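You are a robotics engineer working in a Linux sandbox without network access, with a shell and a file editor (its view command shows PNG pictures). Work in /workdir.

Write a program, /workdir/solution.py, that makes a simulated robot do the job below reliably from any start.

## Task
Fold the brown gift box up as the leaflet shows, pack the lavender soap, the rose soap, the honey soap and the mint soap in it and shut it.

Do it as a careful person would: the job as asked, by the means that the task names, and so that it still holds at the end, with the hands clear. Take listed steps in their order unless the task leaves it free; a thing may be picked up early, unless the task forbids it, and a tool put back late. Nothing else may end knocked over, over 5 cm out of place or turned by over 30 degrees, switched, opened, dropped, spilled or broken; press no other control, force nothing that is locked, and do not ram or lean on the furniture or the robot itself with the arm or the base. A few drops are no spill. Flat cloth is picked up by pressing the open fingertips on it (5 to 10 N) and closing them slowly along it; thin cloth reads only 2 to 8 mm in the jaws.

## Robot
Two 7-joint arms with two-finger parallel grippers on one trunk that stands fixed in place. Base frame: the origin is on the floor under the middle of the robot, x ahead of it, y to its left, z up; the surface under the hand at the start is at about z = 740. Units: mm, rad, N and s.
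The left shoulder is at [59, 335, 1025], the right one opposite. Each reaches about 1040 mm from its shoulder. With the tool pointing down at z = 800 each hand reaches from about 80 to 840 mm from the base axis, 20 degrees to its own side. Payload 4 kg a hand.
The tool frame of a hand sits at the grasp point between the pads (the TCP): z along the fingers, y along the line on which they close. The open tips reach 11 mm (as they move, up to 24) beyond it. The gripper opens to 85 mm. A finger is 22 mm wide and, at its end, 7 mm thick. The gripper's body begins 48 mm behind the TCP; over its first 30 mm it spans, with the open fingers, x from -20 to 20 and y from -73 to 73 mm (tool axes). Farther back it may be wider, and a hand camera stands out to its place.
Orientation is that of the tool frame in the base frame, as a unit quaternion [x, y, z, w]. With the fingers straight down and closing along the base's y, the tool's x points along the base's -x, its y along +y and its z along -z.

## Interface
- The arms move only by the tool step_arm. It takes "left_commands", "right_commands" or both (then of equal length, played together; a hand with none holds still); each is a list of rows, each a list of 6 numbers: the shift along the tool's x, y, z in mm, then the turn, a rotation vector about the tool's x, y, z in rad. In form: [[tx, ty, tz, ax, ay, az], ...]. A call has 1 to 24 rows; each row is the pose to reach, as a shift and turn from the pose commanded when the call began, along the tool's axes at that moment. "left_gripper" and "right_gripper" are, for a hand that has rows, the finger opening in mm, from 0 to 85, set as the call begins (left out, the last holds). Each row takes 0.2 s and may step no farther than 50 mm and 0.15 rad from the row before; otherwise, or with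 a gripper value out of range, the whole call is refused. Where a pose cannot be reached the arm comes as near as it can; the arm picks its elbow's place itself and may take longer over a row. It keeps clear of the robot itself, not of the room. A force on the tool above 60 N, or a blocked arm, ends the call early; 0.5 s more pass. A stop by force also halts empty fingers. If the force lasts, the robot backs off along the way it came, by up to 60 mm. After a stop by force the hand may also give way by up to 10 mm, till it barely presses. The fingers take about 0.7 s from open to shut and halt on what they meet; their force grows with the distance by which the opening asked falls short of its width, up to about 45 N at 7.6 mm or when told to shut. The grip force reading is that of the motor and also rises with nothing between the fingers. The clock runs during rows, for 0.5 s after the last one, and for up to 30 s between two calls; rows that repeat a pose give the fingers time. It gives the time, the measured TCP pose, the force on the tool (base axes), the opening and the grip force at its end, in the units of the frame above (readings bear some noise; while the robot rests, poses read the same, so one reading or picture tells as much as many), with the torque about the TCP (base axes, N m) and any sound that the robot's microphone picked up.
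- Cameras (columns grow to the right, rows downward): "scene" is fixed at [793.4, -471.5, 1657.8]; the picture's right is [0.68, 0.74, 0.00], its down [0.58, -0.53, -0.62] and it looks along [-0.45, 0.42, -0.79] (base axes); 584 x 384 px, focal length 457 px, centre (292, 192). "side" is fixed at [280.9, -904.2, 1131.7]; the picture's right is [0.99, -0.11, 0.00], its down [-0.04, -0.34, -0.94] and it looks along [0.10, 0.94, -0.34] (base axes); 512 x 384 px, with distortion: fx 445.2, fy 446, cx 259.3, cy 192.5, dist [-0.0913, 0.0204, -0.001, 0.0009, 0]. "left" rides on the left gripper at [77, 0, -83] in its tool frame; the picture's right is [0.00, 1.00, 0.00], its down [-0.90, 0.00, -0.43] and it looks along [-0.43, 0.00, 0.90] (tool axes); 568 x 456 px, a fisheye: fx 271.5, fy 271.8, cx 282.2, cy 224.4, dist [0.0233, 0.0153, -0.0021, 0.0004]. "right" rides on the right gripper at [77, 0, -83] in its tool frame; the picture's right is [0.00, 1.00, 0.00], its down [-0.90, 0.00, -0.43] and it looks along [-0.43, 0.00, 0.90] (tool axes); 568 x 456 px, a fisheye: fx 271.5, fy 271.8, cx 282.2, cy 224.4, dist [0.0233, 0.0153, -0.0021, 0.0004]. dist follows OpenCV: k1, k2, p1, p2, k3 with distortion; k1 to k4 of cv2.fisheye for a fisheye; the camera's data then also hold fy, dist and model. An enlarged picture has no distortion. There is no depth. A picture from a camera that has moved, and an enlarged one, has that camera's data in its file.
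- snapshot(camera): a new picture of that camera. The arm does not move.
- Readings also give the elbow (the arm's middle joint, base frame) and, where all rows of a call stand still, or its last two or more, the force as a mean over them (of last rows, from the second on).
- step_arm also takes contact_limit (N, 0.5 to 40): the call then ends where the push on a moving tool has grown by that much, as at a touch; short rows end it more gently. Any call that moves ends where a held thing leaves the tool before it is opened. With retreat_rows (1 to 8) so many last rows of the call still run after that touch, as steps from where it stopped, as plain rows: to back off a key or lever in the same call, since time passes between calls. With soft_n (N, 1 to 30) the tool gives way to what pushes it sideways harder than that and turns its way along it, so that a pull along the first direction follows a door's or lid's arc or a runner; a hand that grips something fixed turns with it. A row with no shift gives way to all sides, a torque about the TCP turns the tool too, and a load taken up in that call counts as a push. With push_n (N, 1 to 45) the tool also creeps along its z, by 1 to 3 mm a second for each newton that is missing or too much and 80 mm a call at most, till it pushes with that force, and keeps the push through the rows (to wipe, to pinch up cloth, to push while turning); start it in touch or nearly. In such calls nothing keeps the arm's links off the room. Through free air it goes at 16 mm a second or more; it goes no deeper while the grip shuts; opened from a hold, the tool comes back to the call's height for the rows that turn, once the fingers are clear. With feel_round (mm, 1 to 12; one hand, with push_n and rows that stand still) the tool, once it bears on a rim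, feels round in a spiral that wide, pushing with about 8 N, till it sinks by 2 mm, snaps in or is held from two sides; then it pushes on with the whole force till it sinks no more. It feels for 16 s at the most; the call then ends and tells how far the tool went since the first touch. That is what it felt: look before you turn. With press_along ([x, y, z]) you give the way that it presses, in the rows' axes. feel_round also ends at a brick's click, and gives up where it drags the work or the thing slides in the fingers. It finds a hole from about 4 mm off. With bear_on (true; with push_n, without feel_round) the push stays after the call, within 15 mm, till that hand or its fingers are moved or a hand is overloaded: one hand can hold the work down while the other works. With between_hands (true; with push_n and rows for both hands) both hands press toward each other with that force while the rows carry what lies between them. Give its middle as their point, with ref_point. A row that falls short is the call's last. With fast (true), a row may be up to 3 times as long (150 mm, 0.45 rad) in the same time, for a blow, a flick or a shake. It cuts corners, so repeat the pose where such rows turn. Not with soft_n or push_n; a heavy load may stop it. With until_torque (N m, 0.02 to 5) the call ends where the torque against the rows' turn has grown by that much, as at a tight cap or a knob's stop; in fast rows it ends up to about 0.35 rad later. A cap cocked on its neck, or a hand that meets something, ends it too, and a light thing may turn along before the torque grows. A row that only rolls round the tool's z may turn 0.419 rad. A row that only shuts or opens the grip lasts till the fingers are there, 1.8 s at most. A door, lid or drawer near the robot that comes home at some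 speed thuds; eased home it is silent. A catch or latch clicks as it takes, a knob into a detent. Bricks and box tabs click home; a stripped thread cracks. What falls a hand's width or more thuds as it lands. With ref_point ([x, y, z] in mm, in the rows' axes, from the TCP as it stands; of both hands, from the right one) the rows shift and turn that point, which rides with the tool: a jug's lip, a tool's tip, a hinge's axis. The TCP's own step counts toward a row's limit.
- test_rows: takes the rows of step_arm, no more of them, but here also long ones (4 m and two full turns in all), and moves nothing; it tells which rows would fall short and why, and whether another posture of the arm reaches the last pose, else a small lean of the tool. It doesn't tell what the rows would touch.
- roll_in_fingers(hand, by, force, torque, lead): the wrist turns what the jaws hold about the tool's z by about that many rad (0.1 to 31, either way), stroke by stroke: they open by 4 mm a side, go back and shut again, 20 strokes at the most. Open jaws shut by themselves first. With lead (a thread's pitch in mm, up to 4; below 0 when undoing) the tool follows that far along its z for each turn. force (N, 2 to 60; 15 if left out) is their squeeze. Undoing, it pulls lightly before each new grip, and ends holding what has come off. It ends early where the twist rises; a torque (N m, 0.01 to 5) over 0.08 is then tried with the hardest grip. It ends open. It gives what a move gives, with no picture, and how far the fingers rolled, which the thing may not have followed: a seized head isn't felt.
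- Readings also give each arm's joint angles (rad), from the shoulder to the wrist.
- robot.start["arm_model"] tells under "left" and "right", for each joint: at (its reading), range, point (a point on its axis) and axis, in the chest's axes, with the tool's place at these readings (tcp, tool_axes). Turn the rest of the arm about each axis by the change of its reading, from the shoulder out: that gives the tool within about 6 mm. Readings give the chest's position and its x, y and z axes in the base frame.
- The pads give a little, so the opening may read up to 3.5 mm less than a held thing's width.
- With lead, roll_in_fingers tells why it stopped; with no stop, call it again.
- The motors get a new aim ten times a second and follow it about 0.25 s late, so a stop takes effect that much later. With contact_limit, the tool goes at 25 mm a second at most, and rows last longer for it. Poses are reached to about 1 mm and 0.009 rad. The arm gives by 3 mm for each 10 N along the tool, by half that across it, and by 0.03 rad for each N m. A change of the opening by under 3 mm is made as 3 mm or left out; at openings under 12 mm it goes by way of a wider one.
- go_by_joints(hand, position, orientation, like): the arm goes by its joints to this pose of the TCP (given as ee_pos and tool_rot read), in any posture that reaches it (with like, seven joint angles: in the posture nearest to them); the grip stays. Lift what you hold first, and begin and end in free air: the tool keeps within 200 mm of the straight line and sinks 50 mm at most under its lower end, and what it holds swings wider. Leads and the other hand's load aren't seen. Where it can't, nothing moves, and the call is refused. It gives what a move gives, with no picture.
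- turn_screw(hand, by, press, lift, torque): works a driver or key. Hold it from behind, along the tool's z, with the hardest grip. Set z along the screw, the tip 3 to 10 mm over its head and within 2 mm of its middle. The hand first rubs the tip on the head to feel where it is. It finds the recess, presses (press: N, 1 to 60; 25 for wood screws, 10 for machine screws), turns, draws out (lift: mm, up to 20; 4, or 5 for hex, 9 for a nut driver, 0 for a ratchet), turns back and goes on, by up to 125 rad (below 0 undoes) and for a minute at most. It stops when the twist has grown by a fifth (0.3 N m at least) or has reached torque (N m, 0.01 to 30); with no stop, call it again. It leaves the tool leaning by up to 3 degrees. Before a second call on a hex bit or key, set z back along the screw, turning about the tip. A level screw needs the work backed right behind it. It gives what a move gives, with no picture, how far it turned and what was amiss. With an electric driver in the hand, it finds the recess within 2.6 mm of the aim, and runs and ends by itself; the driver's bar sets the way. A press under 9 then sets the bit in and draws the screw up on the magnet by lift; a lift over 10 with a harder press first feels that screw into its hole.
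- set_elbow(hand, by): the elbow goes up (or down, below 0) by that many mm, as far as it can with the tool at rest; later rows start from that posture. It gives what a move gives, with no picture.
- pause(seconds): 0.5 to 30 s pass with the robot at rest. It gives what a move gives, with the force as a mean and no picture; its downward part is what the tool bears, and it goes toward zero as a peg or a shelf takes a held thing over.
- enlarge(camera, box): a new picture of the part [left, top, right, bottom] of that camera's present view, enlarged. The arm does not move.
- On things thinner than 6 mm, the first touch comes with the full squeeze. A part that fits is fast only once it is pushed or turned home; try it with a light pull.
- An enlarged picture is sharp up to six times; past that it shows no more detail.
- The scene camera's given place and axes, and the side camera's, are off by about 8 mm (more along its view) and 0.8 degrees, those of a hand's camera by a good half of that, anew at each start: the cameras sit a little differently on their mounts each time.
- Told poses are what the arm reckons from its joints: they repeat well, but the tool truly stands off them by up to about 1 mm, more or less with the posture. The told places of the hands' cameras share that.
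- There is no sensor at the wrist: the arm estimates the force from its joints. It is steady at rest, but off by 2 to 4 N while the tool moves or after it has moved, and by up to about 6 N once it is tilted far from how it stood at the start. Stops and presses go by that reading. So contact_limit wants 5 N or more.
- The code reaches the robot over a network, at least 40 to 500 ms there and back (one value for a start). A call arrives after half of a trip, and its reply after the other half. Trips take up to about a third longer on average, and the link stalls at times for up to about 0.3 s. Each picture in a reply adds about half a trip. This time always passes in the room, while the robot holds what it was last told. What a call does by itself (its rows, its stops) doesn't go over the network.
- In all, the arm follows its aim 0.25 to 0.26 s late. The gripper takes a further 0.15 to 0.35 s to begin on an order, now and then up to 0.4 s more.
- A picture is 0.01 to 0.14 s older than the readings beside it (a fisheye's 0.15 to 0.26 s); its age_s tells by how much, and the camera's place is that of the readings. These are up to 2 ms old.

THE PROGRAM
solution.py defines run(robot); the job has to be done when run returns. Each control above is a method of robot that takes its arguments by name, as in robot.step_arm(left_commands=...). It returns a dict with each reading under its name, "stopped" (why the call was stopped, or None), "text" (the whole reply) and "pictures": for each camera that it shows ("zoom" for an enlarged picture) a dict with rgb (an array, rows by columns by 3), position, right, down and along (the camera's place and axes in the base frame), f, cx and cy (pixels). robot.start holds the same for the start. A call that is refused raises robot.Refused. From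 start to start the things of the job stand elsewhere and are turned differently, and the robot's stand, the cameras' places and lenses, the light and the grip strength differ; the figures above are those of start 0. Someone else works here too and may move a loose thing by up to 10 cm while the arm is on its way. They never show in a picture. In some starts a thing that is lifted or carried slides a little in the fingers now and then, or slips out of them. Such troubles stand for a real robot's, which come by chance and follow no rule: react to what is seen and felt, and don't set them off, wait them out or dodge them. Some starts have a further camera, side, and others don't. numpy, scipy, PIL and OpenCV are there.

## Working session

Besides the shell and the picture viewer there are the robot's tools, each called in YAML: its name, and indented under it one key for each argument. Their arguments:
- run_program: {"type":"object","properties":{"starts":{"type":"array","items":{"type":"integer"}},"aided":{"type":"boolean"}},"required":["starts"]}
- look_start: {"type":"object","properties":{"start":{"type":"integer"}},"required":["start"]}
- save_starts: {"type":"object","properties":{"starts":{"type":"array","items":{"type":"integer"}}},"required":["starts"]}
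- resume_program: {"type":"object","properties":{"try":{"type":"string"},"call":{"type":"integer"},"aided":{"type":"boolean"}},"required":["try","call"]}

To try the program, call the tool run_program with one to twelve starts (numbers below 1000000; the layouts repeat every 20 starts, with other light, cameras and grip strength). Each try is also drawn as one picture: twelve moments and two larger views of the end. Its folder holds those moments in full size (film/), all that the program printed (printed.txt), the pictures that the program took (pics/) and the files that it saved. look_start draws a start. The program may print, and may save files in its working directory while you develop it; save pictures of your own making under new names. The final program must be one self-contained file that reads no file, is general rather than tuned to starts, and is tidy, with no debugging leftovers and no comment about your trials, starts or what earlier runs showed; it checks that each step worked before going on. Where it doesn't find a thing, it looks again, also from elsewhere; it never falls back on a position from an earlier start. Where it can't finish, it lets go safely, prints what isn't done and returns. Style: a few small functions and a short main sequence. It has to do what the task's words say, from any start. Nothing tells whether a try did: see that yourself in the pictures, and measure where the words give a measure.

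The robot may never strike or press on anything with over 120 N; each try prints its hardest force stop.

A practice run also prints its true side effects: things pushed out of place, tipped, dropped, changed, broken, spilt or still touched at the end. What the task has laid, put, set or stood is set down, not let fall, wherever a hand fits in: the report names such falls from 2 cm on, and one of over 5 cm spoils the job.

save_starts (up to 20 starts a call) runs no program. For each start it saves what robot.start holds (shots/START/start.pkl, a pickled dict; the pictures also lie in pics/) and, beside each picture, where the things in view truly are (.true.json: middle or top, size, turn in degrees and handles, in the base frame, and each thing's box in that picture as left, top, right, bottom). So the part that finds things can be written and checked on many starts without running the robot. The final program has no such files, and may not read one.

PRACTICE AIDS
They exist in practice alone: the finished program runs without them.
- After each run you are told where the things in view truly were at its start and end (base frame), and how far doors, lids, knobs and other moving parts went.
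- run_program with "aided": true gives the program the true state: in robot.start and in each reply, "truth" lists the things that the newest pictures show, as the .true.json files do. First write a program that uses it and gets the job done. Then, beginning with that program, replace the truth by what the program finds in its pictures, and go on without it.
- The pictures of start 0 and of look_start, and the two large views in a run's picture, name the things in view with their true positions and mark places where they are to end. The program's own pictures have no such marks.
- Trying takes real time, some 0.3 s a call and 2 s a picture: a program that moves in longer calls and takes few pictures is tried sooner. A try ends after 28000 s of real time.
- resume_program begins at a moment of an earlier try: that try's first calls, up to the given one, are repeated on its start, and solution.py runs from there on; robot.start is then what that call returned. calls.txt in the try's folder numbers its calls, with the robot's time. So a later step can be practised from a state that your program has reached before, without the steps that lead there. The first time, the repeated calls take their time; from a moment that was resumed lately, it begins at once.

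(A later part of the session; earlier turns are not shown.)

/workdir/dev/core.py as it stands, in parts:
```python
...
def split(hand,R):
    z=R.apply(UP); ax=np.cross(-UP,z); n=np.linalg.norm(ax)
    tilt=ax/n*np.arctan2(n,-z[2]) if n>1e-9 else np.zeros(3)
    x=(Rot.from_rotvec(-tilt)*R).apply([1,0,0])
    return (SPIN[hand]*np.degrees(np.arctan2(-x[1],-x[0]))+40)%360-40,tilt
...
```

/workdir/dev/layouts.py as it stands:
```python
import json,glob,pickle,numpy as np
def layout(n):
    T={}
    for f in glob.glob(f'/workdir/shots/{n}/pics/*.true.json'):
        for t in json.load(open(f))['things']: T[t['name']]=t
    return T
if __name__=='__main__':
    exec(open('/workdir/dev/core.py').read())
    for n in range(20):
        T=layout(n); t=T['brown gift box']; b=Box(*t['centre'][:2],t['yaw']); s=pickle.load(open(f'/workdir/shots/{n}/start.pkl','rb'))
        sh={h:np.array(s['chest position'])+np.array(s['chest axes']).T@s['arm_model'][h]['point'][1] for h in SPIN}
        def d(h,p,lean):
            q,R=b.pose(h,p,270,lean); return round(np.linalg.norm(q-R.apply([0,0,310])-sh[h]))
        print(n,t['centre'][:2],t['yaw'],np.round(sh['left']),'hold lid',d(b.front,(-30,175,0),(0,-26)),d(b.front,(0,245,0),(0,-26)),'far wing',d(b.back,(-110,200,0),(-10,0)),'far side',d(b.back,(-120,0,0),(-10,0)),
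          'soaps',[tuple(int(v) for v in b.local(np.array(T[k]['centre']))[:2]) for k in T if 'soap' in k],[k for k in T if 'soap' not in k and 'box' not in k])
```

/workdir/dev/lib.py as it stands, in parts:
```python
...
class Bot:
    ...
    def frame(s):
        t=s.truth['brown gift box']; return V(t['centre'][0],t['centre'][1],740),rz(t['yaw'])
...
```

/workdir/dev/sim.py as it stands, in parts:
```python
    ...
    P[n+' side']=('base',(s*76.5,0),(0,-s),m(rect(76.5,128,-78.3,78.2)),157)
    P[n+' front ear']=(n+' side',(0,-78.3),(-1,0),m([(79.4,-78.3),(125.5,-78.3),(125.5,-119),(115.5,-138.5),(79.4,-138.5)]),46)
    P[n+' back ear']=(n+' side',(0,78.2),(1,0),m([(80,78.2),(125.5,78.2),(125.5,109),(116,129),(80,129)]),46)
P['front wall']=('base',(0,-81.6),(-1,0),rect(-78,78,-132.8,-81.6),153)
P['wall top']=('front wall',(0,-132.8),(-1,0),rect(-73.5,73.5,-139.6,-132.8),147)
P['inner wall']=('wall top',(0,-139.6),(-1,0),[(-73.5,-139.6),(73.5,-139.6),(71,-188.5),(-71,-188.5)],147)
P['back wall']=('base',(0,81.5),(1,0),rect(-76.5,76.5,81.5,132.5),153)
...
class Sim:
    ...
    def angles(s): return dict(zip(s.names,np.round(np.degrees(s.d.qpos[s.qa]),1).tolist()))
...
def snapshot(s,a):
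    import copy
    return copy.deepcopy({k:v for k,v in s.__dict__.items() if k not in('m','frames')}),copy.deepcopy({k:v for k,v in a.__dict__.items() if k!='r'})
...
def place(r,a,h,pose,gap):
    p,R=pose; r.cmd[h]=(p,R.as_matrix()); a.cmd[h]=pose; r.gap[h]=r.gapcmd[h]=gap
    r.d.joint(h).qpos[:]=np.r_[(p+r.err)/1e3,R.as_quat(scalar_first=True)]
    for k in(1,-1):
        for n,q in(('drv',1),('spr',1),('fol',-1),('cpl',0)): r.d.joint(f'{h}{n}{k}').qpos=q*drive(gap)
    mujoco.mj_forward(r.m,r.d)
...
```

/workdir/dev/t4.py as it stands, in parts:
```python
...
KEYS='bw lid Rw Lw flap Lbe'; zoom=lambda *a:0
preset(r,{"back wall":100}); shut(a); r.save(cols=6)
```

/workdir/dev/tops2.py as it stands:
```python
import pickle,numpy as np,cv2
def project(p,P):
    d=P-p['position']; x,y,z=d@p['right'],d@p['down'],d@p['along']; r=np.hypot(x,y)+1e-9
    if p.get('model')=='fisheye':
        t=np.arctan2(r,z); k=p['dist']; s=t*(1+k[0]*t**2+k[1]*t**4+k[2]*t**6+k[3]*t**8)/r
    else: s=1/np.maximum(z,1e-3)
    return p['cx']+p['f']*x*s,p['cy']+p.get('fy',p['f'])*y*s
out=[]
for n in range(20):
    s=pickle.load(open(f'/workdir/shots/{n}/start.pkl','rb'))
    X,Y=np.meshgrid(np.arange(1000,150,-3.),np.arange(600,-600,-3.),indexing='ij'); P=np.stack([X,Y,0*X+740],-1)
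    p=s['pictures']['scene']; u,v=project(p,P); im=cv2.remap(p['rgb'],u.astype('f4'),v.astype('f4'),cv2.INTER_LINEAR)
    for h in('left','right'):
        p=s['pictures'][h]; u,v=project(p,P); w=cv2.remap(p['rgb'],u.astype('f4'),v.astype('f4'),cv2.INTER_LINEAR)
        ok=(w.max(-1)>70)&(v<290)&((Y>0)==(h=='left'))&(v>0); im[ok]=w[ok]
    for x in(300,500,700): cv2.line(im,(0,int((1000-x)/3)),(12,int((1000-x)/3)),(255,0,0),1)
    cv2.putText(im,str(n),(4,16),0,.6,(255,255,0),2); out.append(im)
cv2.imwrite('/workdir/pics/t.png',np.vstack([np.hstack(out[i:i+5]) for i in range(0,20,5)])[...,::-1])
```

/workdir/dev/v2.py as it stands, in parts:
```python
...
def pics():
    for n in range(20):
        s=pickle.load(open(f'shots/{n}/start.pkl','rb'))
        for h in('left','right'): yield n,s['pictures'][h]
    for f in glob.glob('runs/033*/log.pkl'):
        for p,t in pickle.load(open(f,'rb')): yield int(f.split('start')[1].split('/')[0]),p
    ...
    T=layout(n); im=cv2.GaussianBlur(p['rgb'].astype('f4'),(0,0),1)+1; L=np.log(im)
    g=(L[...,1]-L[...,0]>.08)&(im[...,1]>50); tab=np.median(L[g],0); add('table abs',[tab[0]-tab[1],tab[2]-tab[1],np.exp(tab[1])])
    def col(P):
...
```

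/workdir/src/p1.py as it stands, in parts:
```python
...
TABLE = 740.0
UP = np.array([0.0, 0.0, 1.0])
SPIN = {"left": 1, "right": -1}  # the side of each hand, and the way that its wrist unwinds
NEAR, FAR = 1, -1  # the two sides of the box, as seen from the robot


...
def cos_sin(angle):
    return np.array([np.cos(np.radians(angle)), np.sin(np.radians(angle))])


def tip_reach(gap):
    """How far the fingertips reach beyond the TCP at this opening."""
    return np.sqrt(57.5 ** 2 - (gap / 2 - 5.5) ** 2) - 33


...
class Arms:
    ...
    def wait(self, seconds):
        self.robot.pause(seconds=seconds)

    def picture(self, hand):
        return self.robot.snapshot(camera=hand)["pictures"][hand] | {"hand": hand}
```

View /workdir/pics/t.png

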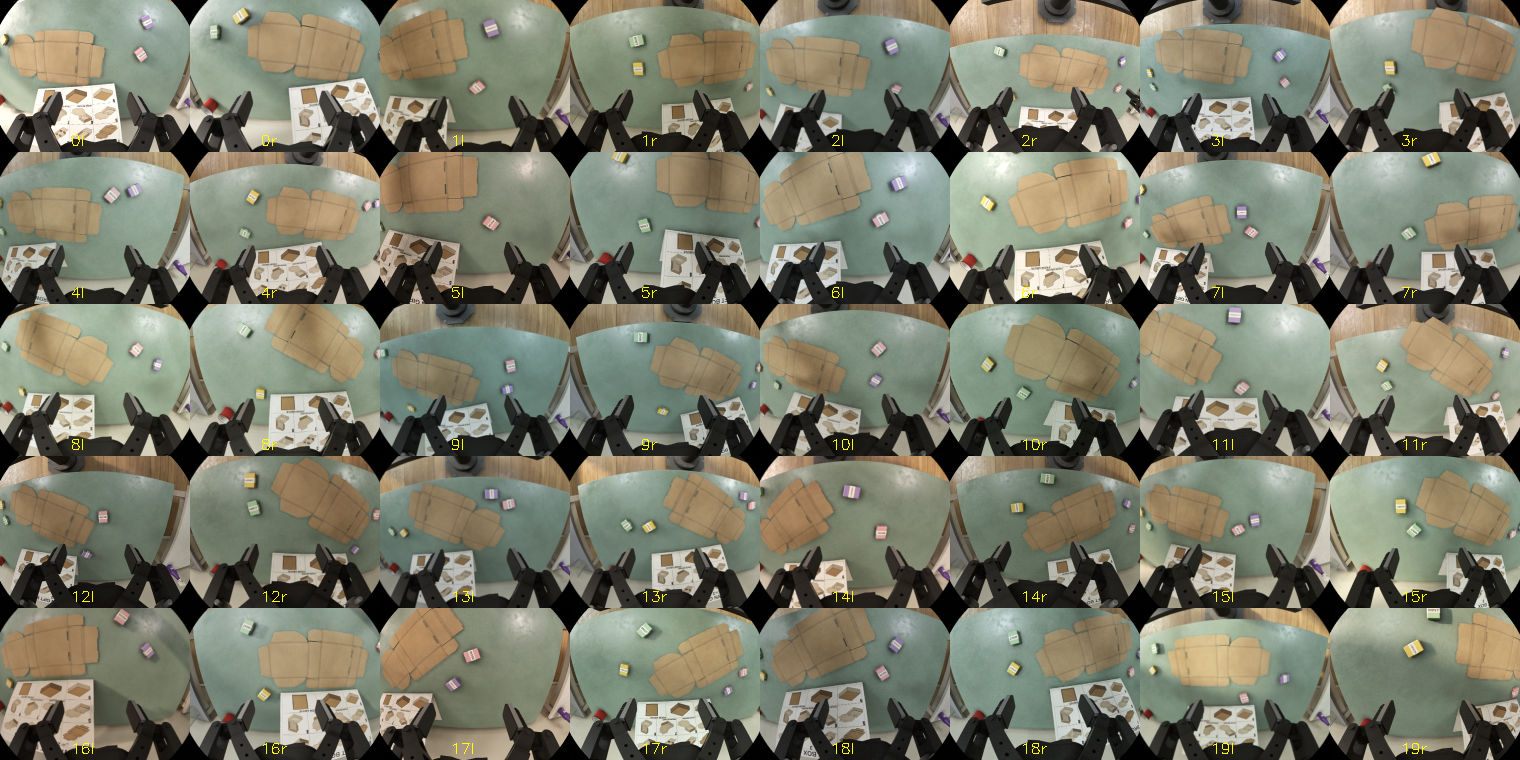

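```bash
cd /workdir && sed -i 's/    g=(L\[...,1\]-L\[...,0\]>.08)&(im\[...,1\]>50); tab/    red=L[...,0]-L[...,1]; ok=im[...,1]>50; ok[290:]=0; g=ok\&(red<np.percentile(red[ok],10)+.07); tab/' dev/v2.py && python dev/v2.py
```

```text
table abs 76 [-0.23 -0.17 -0.11 -0.1  -0.04] [-0.19 -0.16 -0.12 -0.09 -0.06] [116.6  124.54 148.87 166.9  185.2 ]
card 150 [0.22 0.25 0.28 0.31 0.33] [-0.23 -0.2  -0.18 -0.16 -0.14] [-0.27 -0.17 -0.05  0.04  0.14]
lavender soap 80 [0.07 0.2  0.27 0.3  0.31] [0.03 0.26 0.36 0.39 0.43] [-0.3  -0.05 -0.02  0.05  0.36]
rose soap 91 [0.05 0.27 0.36 0.4  0.42] [0.   0.11 0.13 0.14 0.15] [-0.14  0.05  0.14  0.2   0.27]
honey soap 75 [0.14 0.19 0.22 0.24 0.29] [-0.61 -0.56 -0.48 -0.35 -0.22] [0.01 0.19 0.27 0.36 0.47]
table spread 76 [-0.04 -0.03 -0.02 -0.02 -0.02] [0.02 0.03 0.04 0.04 0.05] [-0.08 -0.07 -0.05 -0.03 -0.02] [0.05 0.06 0.07 0.09 0.1 ]
mint soap 86 [-0.06 -0.05 -0.01  0.01  0.1 ] [-0.13 -0.11 -0.08 -0.03  0.04] [-0.19  0.22  0.3   0.38  0.51]
```

```bash
cd /workdir && cat > src/p2.py <<'EOF'
# ---------------------------------------------------------------- the box

def strip(half, y0, y1, end=None):
    return [(-half, y0), (half, y0), (end or half, y1), (-(end or half), y1)]


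def cut_blank():
    """Each panel of the flat blank: its parent, a point of its crease, the way out from there, its outline."""
    panels = {
        "bottom": (None, (0, 0), (0, 0), strip(76.5, -81.6, 81.5)),
        "front wall": ("bottom", (0, -81.6), (0, -1), strip(78, -81.6, -132.8)),
        "wall top": ("front wall", (0, -132.8), (0, -1), strip(73.5, -132.8, -139.6)),
        "inner wall": ("wall top", (0, -139.6), (0, -1), strip(73.5, -139.6, -188.5, 71)),
        "back wall": ("bottom", (0, 81.5), (0, 1), strip(76.5, 81.5, 132.5)),
        "lid": ("back wall", (0, 132.5), (0, 1), strip(72.5, 132.5, 285.6)),
        "flap": ("lid", (0, 285.6), (0, 1), strip(67.5, 285.6, 328, 56))}
    wall = [(76.5, -78.3), (128, -78.3), (128, 78.2), (76.5, 78.2)]
    front_ear = [(79.4, -78.3), (125.5, -78.3), (125.5, -119), (115.5, -138.5), (79.4, -138.5)]
    back_ear = [(80, 78.2), (125.5, 78.2), (125.5, 109), (116, 129), (80, 129)]
    wing = [(72, 137.5), (80, 138.5), (90, 144.5), (101, 156.5), (109, 170), (115.5, 184), (115.5, 260), (72, 277)]
    for side, x in SIDES.items():
        panels[side + " side"] = ("bottom", (76.5 * x, 0), (x, 0), np.multiply(wall, (x, 1)))
        panels[side + " front ear"] = (side + " side", (0, -78.3), (0, -1), np.multiply(front_ear, (x, 1)))
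        panels[side + " back ear"] = (side + " side", (0, 78.2), (0, 1), np.multiply(back_ear, (x, 1)))
        panels[side + " wing"] = ("lid", (72 * x, 205), (x, 0), np.multiply(wing, (x, 1)))
    return panels


PANELS = cut_blank()


class Box:
    """Where the box lies (x, y and skew), how far it is folded, and which hand works at which end."""

    def __init__(self, front, place):
        self.front, self.back = front, "right" if front == "left" else "left"
        self.place = np.array(place, float)
        self.angles = dict.fromkeys(PANELS, 0.0)
        self.loose = set()  # panels whose angle is only known roughly

    def axes(self):
        c, s = cos_sin(self.place[2])
        return np.array([[-c, -s, 0], np.multiply([s, -c, 0], SPIN[self.front]), UP])

    def world(self, points):
        return np.asarray(points) @ self.axes() + [*self.place[:2], TABLE]

    def local(self, points):
        return (np.asarray(points) - [*self.place[:2], TABLE]) @ self.axes().T

    def end(self, hand):
        """The sign of y at this hand's end of the box."""
        return 1 if hand == self.back else -1

    def pose(self, hand, point, lean=(0, 0), gap=0, turn=270, edge=(0, 0)):
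        """The pose that brings the fingertips, or a spot off their middle by edge, to a point of the box's frame."""
        x, y, _ = self.axes()
        about_y, about_x = Rotation.from_rotvec([np.cross(UP, x) * lean[0], np.cross(UP, y) * lean[1]], degrees=True)
        leaning = about_y * about_x
        tilt = Rotation.align_vectors(leaning.apply(UP), UP)[0]
        turn += SPIN[hand] * (self.place[2] + (tilt.inv() * leaning).as_rotvec(degrees=True)[2])
        tcp = self.world(point) - leaning.apply([*edge, -tip_reach(gap)] @ self.axes())
        return np.r_[tcp, turn, tilt.as_rotvec(degrees=True)[:2]]

    def across(self, hand, panel, edge=True):
        """Poses of the shut fingers across a panel's crease: u out from it, z up, v along it."""
        crease, out = map(np.array, PANELS[panel][1:3])
        along = np.abs(out[::-1])

        def at(u, z, lean=2, v=0, sway=0):
            point = [*(crease + u * out + v * along), z]
            return self.pose(hand, point, lean * out + sway * along, edge=-out * (6.3, 11) * edge)
        return at

    def rim(self, panel):
        """Points round a panel, on its two faces, as it is folded now."""
        corners = np.array(PANELS[panel][3], float)
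        ring = np.vstack([np.linspace(a, b, int(np.linalg.norm(b - a) / 5) + 1, endpoint=False)
                          for a, b in zip(corners, np.roll(corners, -1, axis=0))])
        points = np.vstack([np.c_[ring, np.full(len(ring), z)] for z in (0, 3)])
        while panel:
            parent, crease, out, _ = PANELS[panel]
            fold = Rotation.from_rotvec(np.cross([*out, 0], UP) * self.angles[panel], degrees=True)
            points = fold.apply(points - [*crease, 1.5]) + [*crease, 1.5]
            panel = parent
        return points.reshape(2, -1, 3)


# ---------------------------------------------------------------- seeing

class View:
    """A hand camera's picture; its colours are redness, blueness and brightness, relative to the table's."""

    def __init__(self, picture, mount):
        self.picture, self.mount = picture, mount
        red, green, blue = cv2.split(np.log(cv2.GaussianBlur(picture["rgb"].astype(np.float32), (0, 0), 0.8) + 1))
        colours = np.dstack([red - green, blue - green, green])
        lit = green > np.log(45)
        ahead = colours[:290][lit[:290]]  # the fingers fill the rows below
        table = np.median(ahead[ahead[:, 0] < np.percentile(ahead[:, 0], 8) + 0.07], axis=0)
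        self.colours = np.where(lit[..., None], colours - table, np.nan)

    def pixels(self, points):
        p = self.picture
        rays = (points.reshape(-1, 3) - p["position"]) @ np.transpose([p["right"], p["down"], p["along"]])
        x, y, z = Rotation.from_rotvec(self.mount[3:], degrees=True).apply(rays - self.mount[:3]).T
        off = np.hypot(x, y) + 1e-9
        angle = np.arctan2(off, z)
        scale = angle * np.polyval([*p["dist"][::-1], 1], angle ** 2) / off
        return np.c_[p["cx"] + p["f"] * scale * x, p["cy"] + p["fy"] * scale * y].reshape(*points.shape[:-1], 2)

    def colour(self, pixels, channel=0):
        """NaN where the picture is dark or ends."""
        return map_coordinates(self.colours[..., channel], pixels.T[::-1], order=1, cval=np.nan).T


def table_grid(cell, x=(150, 950), y=(-650, 650), height=0):
    xs, ys = np.meshgrid(np.arange(*x, cell), np.arange(*y, cell), indexing="ij")
    return np.dstack([xs, ys, np.full(xs.shape, TABLE + height)])


def silhouette(box, view, panels):
    """The points of these panels' rims that stand against the table: in the box's frame, in the picture,
    and their outward directions there."""
    cover = np.zeros(view.colours.shape[:2], np.uint8)
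    found = []
    for panel in PANELS:
        rim = box.rim(panel)
        faces = view.pixels(box.world(rim))
        for face in faces:
            cv2.fillPoly(cover, [np.round(face * 8).astype(np.int32)], 1, shift=3)
        if panel in panels:
            middle = faces.mean(axis=0)
            outward = (np.roll(middle, 1, axis=0) - np.roll(middle, -1, axis=0))[:, ::-1] * [1, -1]
            outward *= np.sign(np.sum(outward * (middle - middle.mean(axis=0))))
            outward /= np.linalg.norm(outward, axis=1, keepdims=True) + 1e-9
            outer = np.argmax(np.sum(faces * outward, axis=2), axis=0), np.arange(len(middle))
            found.append(np.c_[rim[outer], faces[outer], outward])
    points, pixels, outward = np.split(np.vstack(found), [3, 5], axis=1)
    clear = sum(map_coordinates(cover, (pixels + d * outward).T[::-1], order=0, cval=1) for d in (3, 7)) == 0
    return points[clear], pixels[clear], outward[clear]


def card_edges(box, view, reach):
    """Where card meets table in the picture, within reach pixels of the rims of the panels that are not loose."""
    points, pixels, outward = silhouette(box, view, PANELS.keys() - box.loose)
    shifts = np.arange(-reach - 3, reach + 3.1, 0.25)
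    red = view.colour(pixels[:, None] + shifts[:, None] * outward[:, None])
    inside, outside = red[:, :-24], red[:, 24:]
    crossing = (inside > CARD) & (outside < BARE) & (red[:, 12:-12] > (inside + outside) / 2)
    last = crossing.shape[1] - 1 - np.argmax(crossing[:, ::-1], axis=1)
    seen = crossing.any(axis=1) & ~crossing[:, -1]
    return points[seen], (pixels + (shifts[last + 12, None] + 0.125) * outward)[seen], outward[seen]


def fit_box(box, views, mounts=()):
    """Fit the box's place, and these camera mounts, to the card's edges; tells whether they pin it down."""
    def misses(values):
        box.place = values[:3].copy()
        for mount, part in zip(mounts, values[3:].reshape(-1, 6)):
            mount[:] = part
        return np.concatenate([np.sum((view.pixels(box.world(points)) - pixels) * outward, axis=1)
                               for view, (points, pixels, outward) in zip(views, edges)]
                              + [mount / [4, 4, 8, 0.4, 0.4, 0.4] for mount in mounts] + [(values[:3] - start) / 30])

    start = box.place.copy()
    for reach in (18, 12, 6, 3):
        edges = [card_edges(box, view, reach) for view in views]
        fit = least_squares(misses, np.concatenate([box.place, *mounts]), loss="cauchy", f_scale=reach / 5)
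        misses(fit.x)
    doubt = np.sqrt(np.diag(np.linalg.inv(fit.jac[:, :3].T @ fit.jac[:, :3])))
    return doubt.max() < 0.6 and min(card_share(box, view, PANELS.keys() - box.loose) for view in views) > 0.88


def card_share(box, view, panels):
    """How much of the rim of these panels is card rather than table, just inside its edge."""
    _, pixels, outward = silhouette(box, view, panels)
    red = view.colour(pixels - 3 * outward)
    return (np.sum(red > CARD) + 1) / (np.sum(red > CARD) + np.sum(red < BARE) + 1)


def best_match(chart, grid, shapes, turns):
    """The best (score, x, y, turn) for weighted polygons on a chart of the table."""
    cell = grid[1, 0, 0] - grid[0, 0, 0]
    half = int(max(np.linalg.norm(corners, axis=1).max() for corners, _ in shapes) / cell) + 1
    padded = np.pad(chart.astype(np.float32), half)
    matches = []
    for turn in turns:
        c, s = cos_sin(turn)
        pattern = np.zeros((2 * half + 1,) * 2, np.float32)
        for corners, weight in shapes:
            cv2.fillPoly(pattern, [np.round((corners @ [[s, c], [c, -s]] / cell + half) * 8).astype(np.int32)], weight,
                         shift=3)
        pattern /= np.where(pattern > 0, pattern[pattern > 0].sum(), -pattern[pattern < 0].sum())
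        _, score, _, (column, row) = cv2.minMaxLoc(cv2.matchTemplate(padded, pattern, cv2.TM_CCORR))
        matches.append((score, *grid[row, column, :2], turn))
    return max(matches)


def search_box(box, views, turns):
    """Roughly where the box lies and by how much it is turned from its last skew, from its outline alone."""
    grid = table_grid(4)
    red = np.array([view.colour(view.pixels(grid)) for view in views])
    chart = np.where((red < BARE).any(axis=0), -1, (red > CARD).any(axis=0))
    eye = views[0].picture["position"]
    rims = [box.world(box.rim(panel)[0]) for panel in PANELS]
    shadows = [(eye + (rim - eye) * (eye[2] - TABLE) / (eye[2] - rim[:, 2:]))[:, :2] - box.place[:2] for rim in rims]
    margins = [(shadow + 16 * cos_sin(way), -1) for shadow in shadows for way in range(0, 360, 45)]
    return best_match(chart, grid, margins + [(shadow, 1) for shadow in shadows], turns)[1:]


def find_soap(name, views, grid):
    """The best (score, x, y, direction of its length) for a soap: two coloured ends and a white band."""
    likeness = []
    for view in views:
        red, blue, light = (view.colour(view.pixels(grid), channel) for channel in range(3))
        level = np.nan_to_num(np.clip(light * 100 + 128, 0, 255), nan=128).astype(np.uint8)
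        around = cv2.medianBlur(level, int(60 / (grid[1, 0, 0] - grid[0, 0, 0])) * 2 + 1) / 100 - 1.28
        colour, spread = SOAPS[name]
        likeness.append(np.exp(-np.sum(((np.dstack([red, blue, light - around]) - colour) / spread) ** 2, axis=2) / 2))
    chart = np.nansum(likeness, axis=0) / np.maximum(np.isfinite(likeness).sum(axis=0), 1)
    shapes = [(np.array(strip(x, -y, y)), weight) for x, y, weight in ((37, 29, -1), (27, 19.5, 1), (8, 19.5, -2))]
    return best_match(chart, grid, shapes, range(0, 180, 3))


EOF
python - <<'EOF'
s=open('/workdir/src/p1.py').read()
s=s.replace('NEAR, FAR = 1, -1  # the two sides of the box, as seen from the robot\n','''SIDES = {"near": 1, "far": -1}  # the sign of x at the two sides of the box
BARE, CARD = 0.08, 0.17  # the redness below which a pixel is table, and above which it is card
SOAPS = {  # redness, blueness and brightness relative to the table, and how much they vary
    "lavender": ((0.27, 0.36, 0.0), (0.1, 0.1, 0.3)),
    "rose": ((0.36, 0.13, 0.15), (0.09, 0.08, 0.3)),
    "honey": ((0.22, -0.5, 0.27), (0.09, 0.13, 0.3)),
    "mint": ((-0.02, -0.09, 0.33), (0.06, 0.06, 0.16))}
''')
s=s.replace('''    def picture(self, hand):
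        return self.robot.snapshot(camera=hand)["pictures"][hand] | {"hand": hand}
''','''    def view(self, hand):
        return View(self.robot.snapshot(camera=hand)["pictures"][hand], self.mount[hand])
''')
open('/workdir/src/p1.py','w').write(s)
EOF
cat > dev/v4.py <<'EOF'
import pickle,glob,time
from layouts import layout
exec(open('src/p1.py').read()+open('src/p2.py').read())
np.set_printoptions(precision=1,suppress=True,linewidth=200)
def true_place(T):
    t=T['brown gift box']; skew=(t['yaw']+90)%180-90
    return np.r_[t['centre'][:2],skew]
out=[]
for f in sorted(glob.glob('runs/033*/log.pkl')+glob.glob('runs/032*/log.pkl')):
    n=int(f.split('start')[1].split('/')[0]); T=layout(n); t0=time.time()
    mount={h:np.zeros(6) for h in SPIN}; views=[View(p,mount[p['hand']]) for p,t in pickle.load(open(f,'rb'))]
    x,y,turn=search_box(Box('left',(500,0,0)),views,range(-90,270,3))
    box=Box('left',(x,y,turn)) if turn<90 else Box('right',(x,y,turn-180)); c=box.place-true_place(T)
    ok=fit_box(box,views,list(mount.values()))
    print(n,ok,'coarse',c,'fine',box.place-true_place(T),*mount.values(),'%.1fs'%(time.time()-t0))
    single=[]
    for v in views:
        b=Box(box.front,box.place+[4,-5,1]); ok=fit_box(b,[v]); single.append(f'{b.place-box.place}{"" if ok else "!"}')
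    print('   ',*single)
    grid=table_grid(2.5,height=19); r=[]
    for s in SOAPS:
        m=find_soap(s,views,grid); t=T[s+' soap']; r.append(f"{m[0]:.2f} {np.r_[np.subtract(m[1:3],t['centre'][:2]),(m[3]-t['yaw']+90)%180-90]}")
    print('   ',*r,'%.1fs'%(time.time()-t0))
    g=table_grid(4); red=np.array([v.colour(v.pixels(g)) for v in views])
    im=np.dstack([(red>CARD).any(0)*255,np.minimum((red<BARE).sum(0),2)*110,np.isfinite(red).any(0)*80]).astype('u1'); out.append(im[::-1,::-1])
cv2.imwrite('pics/t.png',np.vstack([np.hstack(out[i:i+4]) for i in range(0,8,4)])[...,::-1])
EOF
python dev/v4.py
```

```text
8 True coarse [-3.  0.  0.] fine [ 2.   0.8 -0.3] [5.6 3.4 3.5 0.1 0.  0.3] [-1.4 -3.2  5.9 -0.1  0.2  0. ] 0.8s
    [ 1.3  2.2 -0.1] [ 0.   0.2 -0. ] [ 0.1 -1.2  0.2] [-0.1 -0.  -0. ] [-1.6 -0.4 -0.2] [-0.4 -0.9  0.1]
    0.52 [ 0.  -3.5  5. ] 0.43 [ 1.5 -1.5 -3. ] 0.41 [-1.5  1.5 -2. ] 0.15 [ 0.  1. -3.] 2.3s
9 True coarse [ 2. -2.  0.] fine [ 1.  -0.   0.5] [-0.7 -1.1 -6.  -0.2  0.1 -0.2] [-1.1  1.8  6.8 -0.1  0.1  0.3] 0.7s
    [ 0.1  0.3 -0.1] [-0.2 -0.3  0.1] [0.1 0.9 0. ] [-0.3 -0.3  0.1] [ 0.2  0.4 -0.2] [-0.  -0.3  0. ]
    0.58 [-3.  -1.5 -5. ] 0.62 [ 0.5 -2.5 -5. ] 0.48 [-3.  2.  4.] 0.46 [0.5 0.5 2. ] 2.1s
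12 True coarse [-2. -3.  1.] fine [-0.8 -2.4  0. ] [-0.9  2.7 -6.9 -0.1  0.2  0.3] [ -3.9   2.5 -11.8   0.2  -0.1  -0. ] 0.7s
    [0.2 0.6 0.1] [-0.1 -0.4 -0. ] [ 0.1  0.2 -0.1] [-0.1 -0.4  0. ] [ 1.1  2.4 -0. ] [-0.1 -0.1  0. ]
    0.63 [-1.5  0.   5. ] 0.69 [-1.5 -3.  -1. ] 0.54 [-1.  -1.5  3. ] 0.61 [-0.5 -2.   0. ] 2.1s
16 True coarse [-4. -1.  2.] fine [-1.3 -0.   0.4] [ 0.3 -1.   1.2 -0.2 -0.1  0.1] [-1.   0.1 -1.5 -0.4  0.1 -0.1] 0.7s
    [-0.1  2.5  0.1] [-0.  -0.3 -0.1] [0.1 0.6 0. ] [-0.  -0.5  0. ] [-0.   1.3 -0.1] [ 0.1 -0.4 -0. ]
    0.60 [-1.5 -0.5  1. ] 0.58 [-2.   1.5  1. ] 0.67 [-3.5  1.  -2. ] 0.29 [-0.5  2.   0. ] 2.1s
2 True coarse [-2.  1.  1.] fine [-0.9 -1.3  0. ] [ 1.3  0.9 -4.7  0.2  0.3 -0.7] [ 3.6  2.3 -9.3  0.8 -0.2 -0.3] 0.7s
    [ 0.7  4.3 -0.4] [-0.1 -0.   0.1] [0.3 1.9 0.2] [-0.5 -0.3  0.1] [ 0.4  1.8 -0.2] [ 0.2 -0.8 -0.1]
    0.53 [ 0.5 -1.5  2. ] 0.65 [-2.5 -1.5  2. ] 0.62 [-2.   1.5  2. ] 0.45 [ 0.5 -1.5 -4. ] 2.3s
7 True coarse [ 5.  1. -1.] fine [ 0.2 -0.4  0.5] [ 1.5  1.6  1.  -0.1  0.1 -0.3] [ 0.5 -2.   0.2  0.1 -0.2  0.1] 0.7s
    [-0.4  1.4 -0.1] [ 0.4 -1.3 -0.1] [0.2 0.3 0. ] [-0.1  0.1  0.1] [-0.1 -0.2 -0.1] [-0.2 -0.4  0.1]
    0.71 [-1.  -2.5  1. ] 0.66 [-2.5  0.   2. ] 0.38 [3. 2. 4.] 0.66 [-2.  -1.5 -2. ] 2.2s
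8 True coarse [1. 0. 0.] fine [ 2.2  1.  -0.3] [ 4.8  5.3  2.9 -0.2 -0.   0.4] [-0.3 -3.   6.  -0.1  0.3  0. ] 0.6s
    [ 0.1  0.8 -0. ]! [-0. -0.  0.] [ 0.2 -0.2  0. ] [-0.2 -0.2 -0.1] [-0.7 -0.5 -0.1] [-0.5 -1.1 -0. ]
    0.52 [ 0.  -3.5  5. ] 0.44 [ 1.5 -1.5  3. ] 0.46 [1.  1.5 7. ] 0.16 [ 0.  1. -3.] 1.9s
9 True coarse [ 2. -2.  0.] fine [1.1 0.1 0.5] [-0.4 -1.  -5.5 -0.3  0.  -0.2] [-1.3  1.8  6.7 -0.1  0.1  0.4] 0.6s
    [ 0.   0.5 -0.2] [-0.2 -0.9 -0. ] [0.2 0.7 0.1] [-0.4 -0.5  0.1] [ 0.2  0.4 -0.2] [-0.1 -0.1  0. ]
    0.64 [-3.  -1.5 -5. ] 0.63 [ 0.5 -2.5 -5. ] 0.52 [-0.5  2.   4. ] 0.44 [0.5 0.5 2. ] 2.0s
```

View /workdir/pics/t.png

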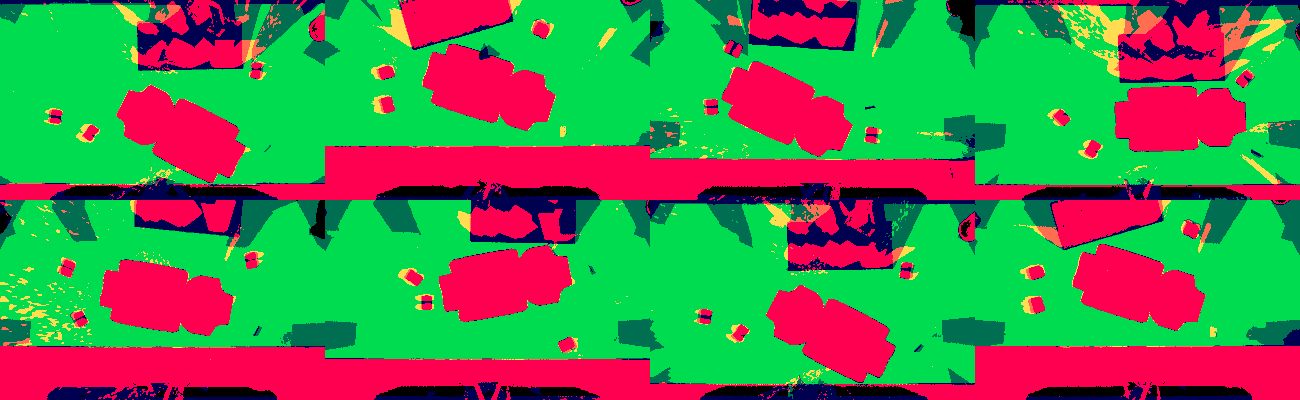

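```bash
cd /workdir && cat > dev/v5.py <<'EOF'
import pickle,glob,time
from layouts import layout
exec(open('src/p1.py').read()+open('src/p2.py').read())
np.set_printoptions(precision=2,suppress=True,linewidth=200)
out=[]
for f in sorted(glob.glob('runs/033*/log.pkl')):
    n=int(f.split('start')[1].split('/')[0]); T=layout(n); t=T['mint soap']
    views=[View(p,np.zeros(6)) for p,_ in pickle.load(open(f,'rb'))]
    g=table_grid(1,(t['centre'][0]-70,t['centre'][0]+70),(t['centre'][1]-70,t['centre'][1]+70),19); row=[]
    for v in views[1::2]:
        px=v.pixels(g).astype('f4'); im=cv2.remap(v.picture['rgb'],px[...,0],px[...,1],cv2.INTER_LINEAR)
        c=np.dstack([v.colour(px,k) for k in range(3)]); c-=np.nanmedian(c.reshape(-1,3),axis=0)*[0,0,1]
        row+=[im]+[np.dstack([np.nan_to_num(np.clip(128+c[...,k]*s,0,255)).astype('u1')]*3) for k,s in enumerate((700,700,250))]
    out.append(np.hstack(row))
cv2.imwrite('pics/t.png',np.vstack(out)[...,::-1])
EOF
python dev/v5.py
```

```text
(no output)
```

View /workdir/pics/t.png

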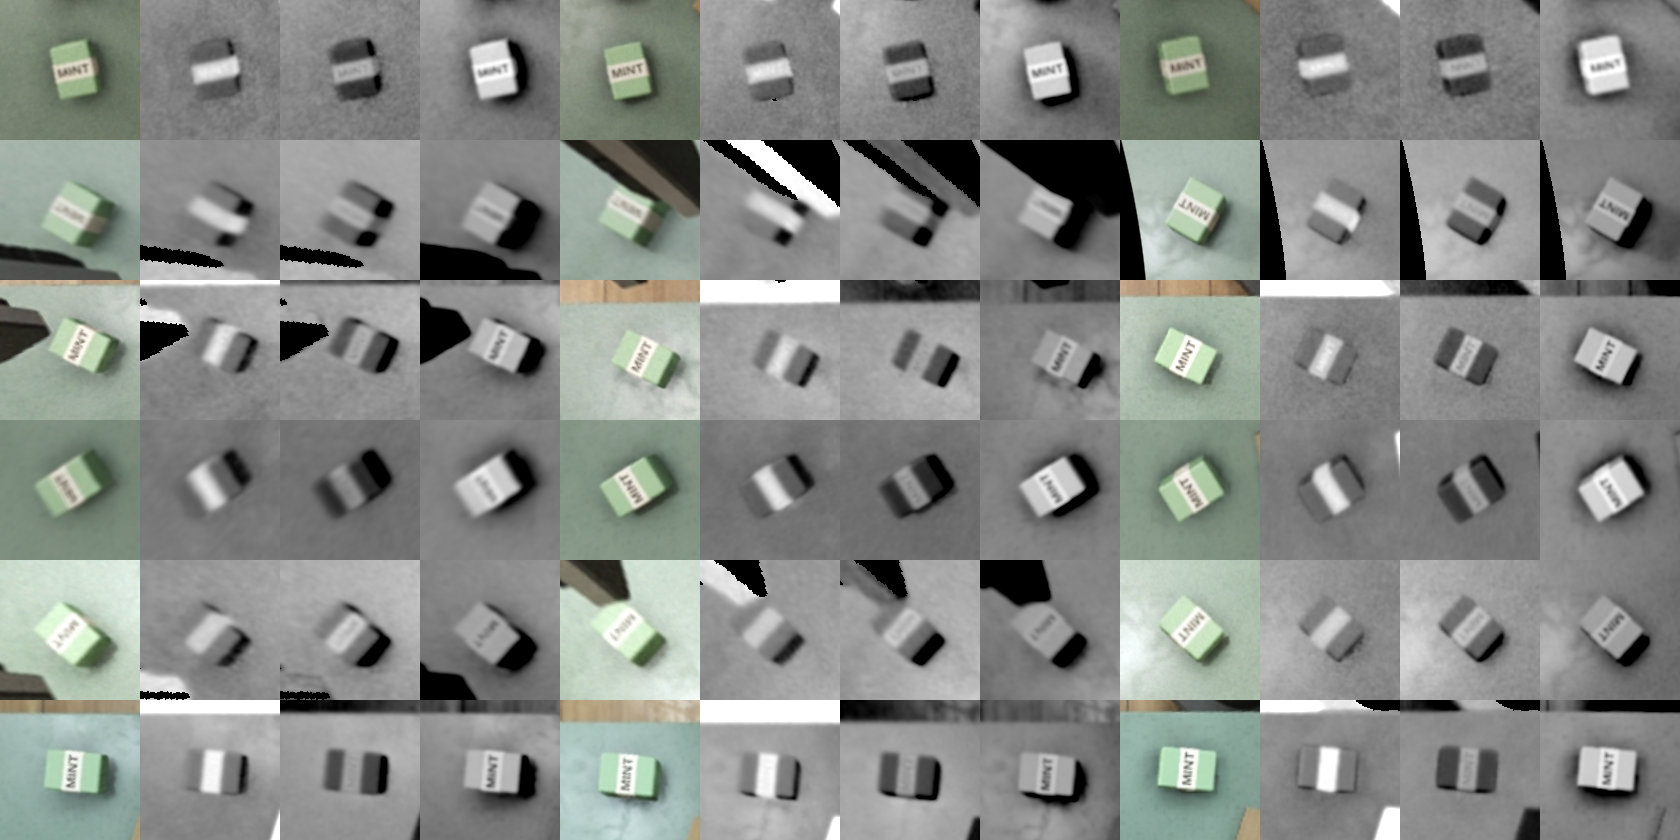

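```bash
cd /workdir && python - <<'EOF'
s=open('src/p2.py').read()
a=s.index('def find_soap'); 
s=s[:a]+'''def find_soap(name, views, grid):
    """The best (score, x, y, direction of its length) for a soap: two coloured ends and a white band."""
    colour, spread = SOAPS[name]
    likeness = []
    for view in views:
        colours = np.dstack([view.colour(view.pixels(grid), channel) for channel in range(3)])
        table = np.where(colours[..., :1] < CARD, np.clip(colours * 200 + 128.5, 0, 255), 128).astype(np.uint8)
        around = cv2.medianBlur(table, int(55 / (grid[1, 0, 0] - grid[0, 0, 0])) * 2 + 1) / 200 - 0.64
        likeness.append(np.exp(-np.sum(((colours - around - colour) / spread) ** 2, axis=2) / 2))
    chart = np.nansum(likeness, axis=0) / np.maximum(np.isfinite(likeness).sum(axis=0), 1)
    shapes = [(np.array(strip(x, -y, y)), weight) for x, y, weight in ((37, 29, -1), (27, 19.5, 1), (9, 19.5, -2))]
    return best_match(chart, grid, shapes, range(0, 180, 3))


'''
open('src/p2.py','w').write(s)
s=open('src/p1.py').read()
s=s.replace('"mint": ((-0.02, -0.09, 0.33), (0.06, 0.06, 0.16))','"mint": ((-0.03, -0.09, 0.27), (0.05, 0.04, 0.2))')
s=s.replace('''    def view(self, hand):
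''','''    def view(self, hand):
        self.wait(0.6)  # for the arm to settle
''')
open('src/p1.py','w').write(s)
EOF
cat > dev/v6.py <<'EOF'
import pickle,glob,time
from layouts import layout
exec(open('src/p1.py').read()+open('src/p2.py').read())
np.set_printoptions(precision=1,suppress=True,linewidth=200)
bm=best_match
def best_match(chart,grid,shapes,turns):
    m=bm(chart,grid,shapes,turns); c=chart.copy(); c[np.linalg.norm(grid[...,:2]-m[1:3],axis=2)<45]=0
    return (*m,bm(c,grid,shapes,turns)[0])
def report(n,views):
    T=layout(n); grid=table_grid(2.5,height=19); r=[]
    for s in SOAPS:
        m=find_soap(s,views,grid); t=T[s+' soap']; r.append(f"{m[0]:.2f}/{m[4]:.2f} {np.linalg.norm(np.subtract(m[1:3],t['centre'][:2])):3.0f} {(m[3]-t['yaw']+90)%180-90:3.0f} |")
    print(n,*r)
for f in sorted(glob.glob('runs/033*/log.pkl')):
    report(int(f.split('start')[1].split('/')[0]),[View(p,np.zeros(6)) for p,t in pickle.load(open(f,'rb'))])
for n in range(20):
    s=pickle.load(open(f'shots/{n}/start.pkl','rb')); report(n,[View(s['pictures'][h],np.zeros(6)) for h in SPIN])
EOF
python dev/v6.py
```

```text
12 0.50/0.02   5   5 | 0.55/0.02   6  -1 | 0.45/0.02   2   3 | 0.48/0.02   4   3 |
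16 0.55/0.02   2   1 | 0.53/0.01   2  -2 | 0.58/0.02   4  -2 | 0.47/0.02   1  -3 |
2 0.44/0.03   2  -1 | 0.66/0.01   5   2 | 0.31/0.02  10   2 | 0.31/0.02   3  -7 |
7 0.68/0.02   3   1 | 0.66/0.01   0   2 | 0.40/0.02   2   1 | 0.67/0.01   2   1 |
8 0.29/0.02   2   5 | 0.27/0.01   4   6 | 0.36/0.02   4  -2 | 0.35/0.03   3  -3 |
9 0.55/0.01   6   4 | 0.53/0.03   3  -2 | 0.40/0.01   5   4 | 0.39/0.01   2   2 |
0 0.48/0.03   4  -1 | 0.75/0.04   6   0 | 0.25/0.04  11  -1 | 0.47/0.07  15   4 |
1 0.80/0.03   7  -1 | 0.54/0.03   5  -1 | 0.74/0.02   5   3 | 0.71/0.02   4  -6 |
2 0.25/0.05   2   5 | 0.44/0.05  33 -10 | 0.35/0.03  19   5 | 0.68/0.02   7  -7 |
3 0.75/0.02   9  -3 | 0.69/0.02   7  -4 | 0.55/0.02   2  -1 | 0.56/0.03   5  -1 |
4 0.30/0.03   5   1 | 0.40/0.03   5  -4 | 0.71/0.02   7  -2 | 0.69/0.03   5  -2 |
5 0.03/0.00 318  22 | 0.78/0.02   6   0 | 0.40/0.01   3  -3 | 0.69/0.02   4   3 |
6 0.40/0.03   4   3 | 0.61/0.02   5  -1 | 0.55/0.02   8  -3 | 0.03/0.02 621 -53 |
7 0.81/0.03   3   1 | 0.75/0.02   2   2 | 0.69/0.02   3  -5 | 0.63/0.02   4   1 |
8 0.61/0.03   9   5 | 0.35/0.01   7   3 | 0.34/0.02   4   1 | 0.28/0.05   1  -3 |
9 0.34/0.01   3   7 | 0.59/0.03   4  -5 | 0.40/0.01   5  -5 | 0.45/0.01   5   2 |
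10 0.36/0.03  10   0 | 0.74/0.01   5  -2 | 0.46/0.02   6   4 | 0.29/0.07   8  -3 |
11 0.37/0.03   3   1 | 0.47/0.02  13   4 | 0.45/0.02   2  -1 | 0.56/0.03   1   3 |
12 0.19/0.06  15  -4 | 0.59/0.09   2  -1 | 0.57/0.01   9   3 | 0.50/0.03   9   3 |
13 0.58/0.02   1  -1 | 0.61/0.03   1   6 | 0.40/0.02   3   1 | 0.41/0.02   8  -4 |
14 0.26/0.14   6   2 | 0.47/0.17   8  -3 | 0.71/0.03  10   0 | 0.41/0.02  11   3 |
15 0.80/0.03   7   2 | 0.61/0.02   7   3 | 0.48/0.01   8   0 | 0.44/0.05   5   1 |
16 0.75/0.04   2   1 | 0.74/0.02   2   1 | 0.59/0.03   2  -2 | 0.61/0.02   3  -3 |
17 0.36/0.03   8  -1 | 0.63/0.02   8   2 | 0.73/0.02   9  -3 | 0.64/0.05   7   3 |
18 0.66/0.01   1  -1 | 0.25/0.04   5  -7 | 0.65/0.01  11  -4 | 0.56/0.03  13   5 |
19 0.72/0.01   6   4 | 0.39/0.04   4  -4 | 0.47/0.03   6  -1 | 0.30/0.04   4   1 |
```

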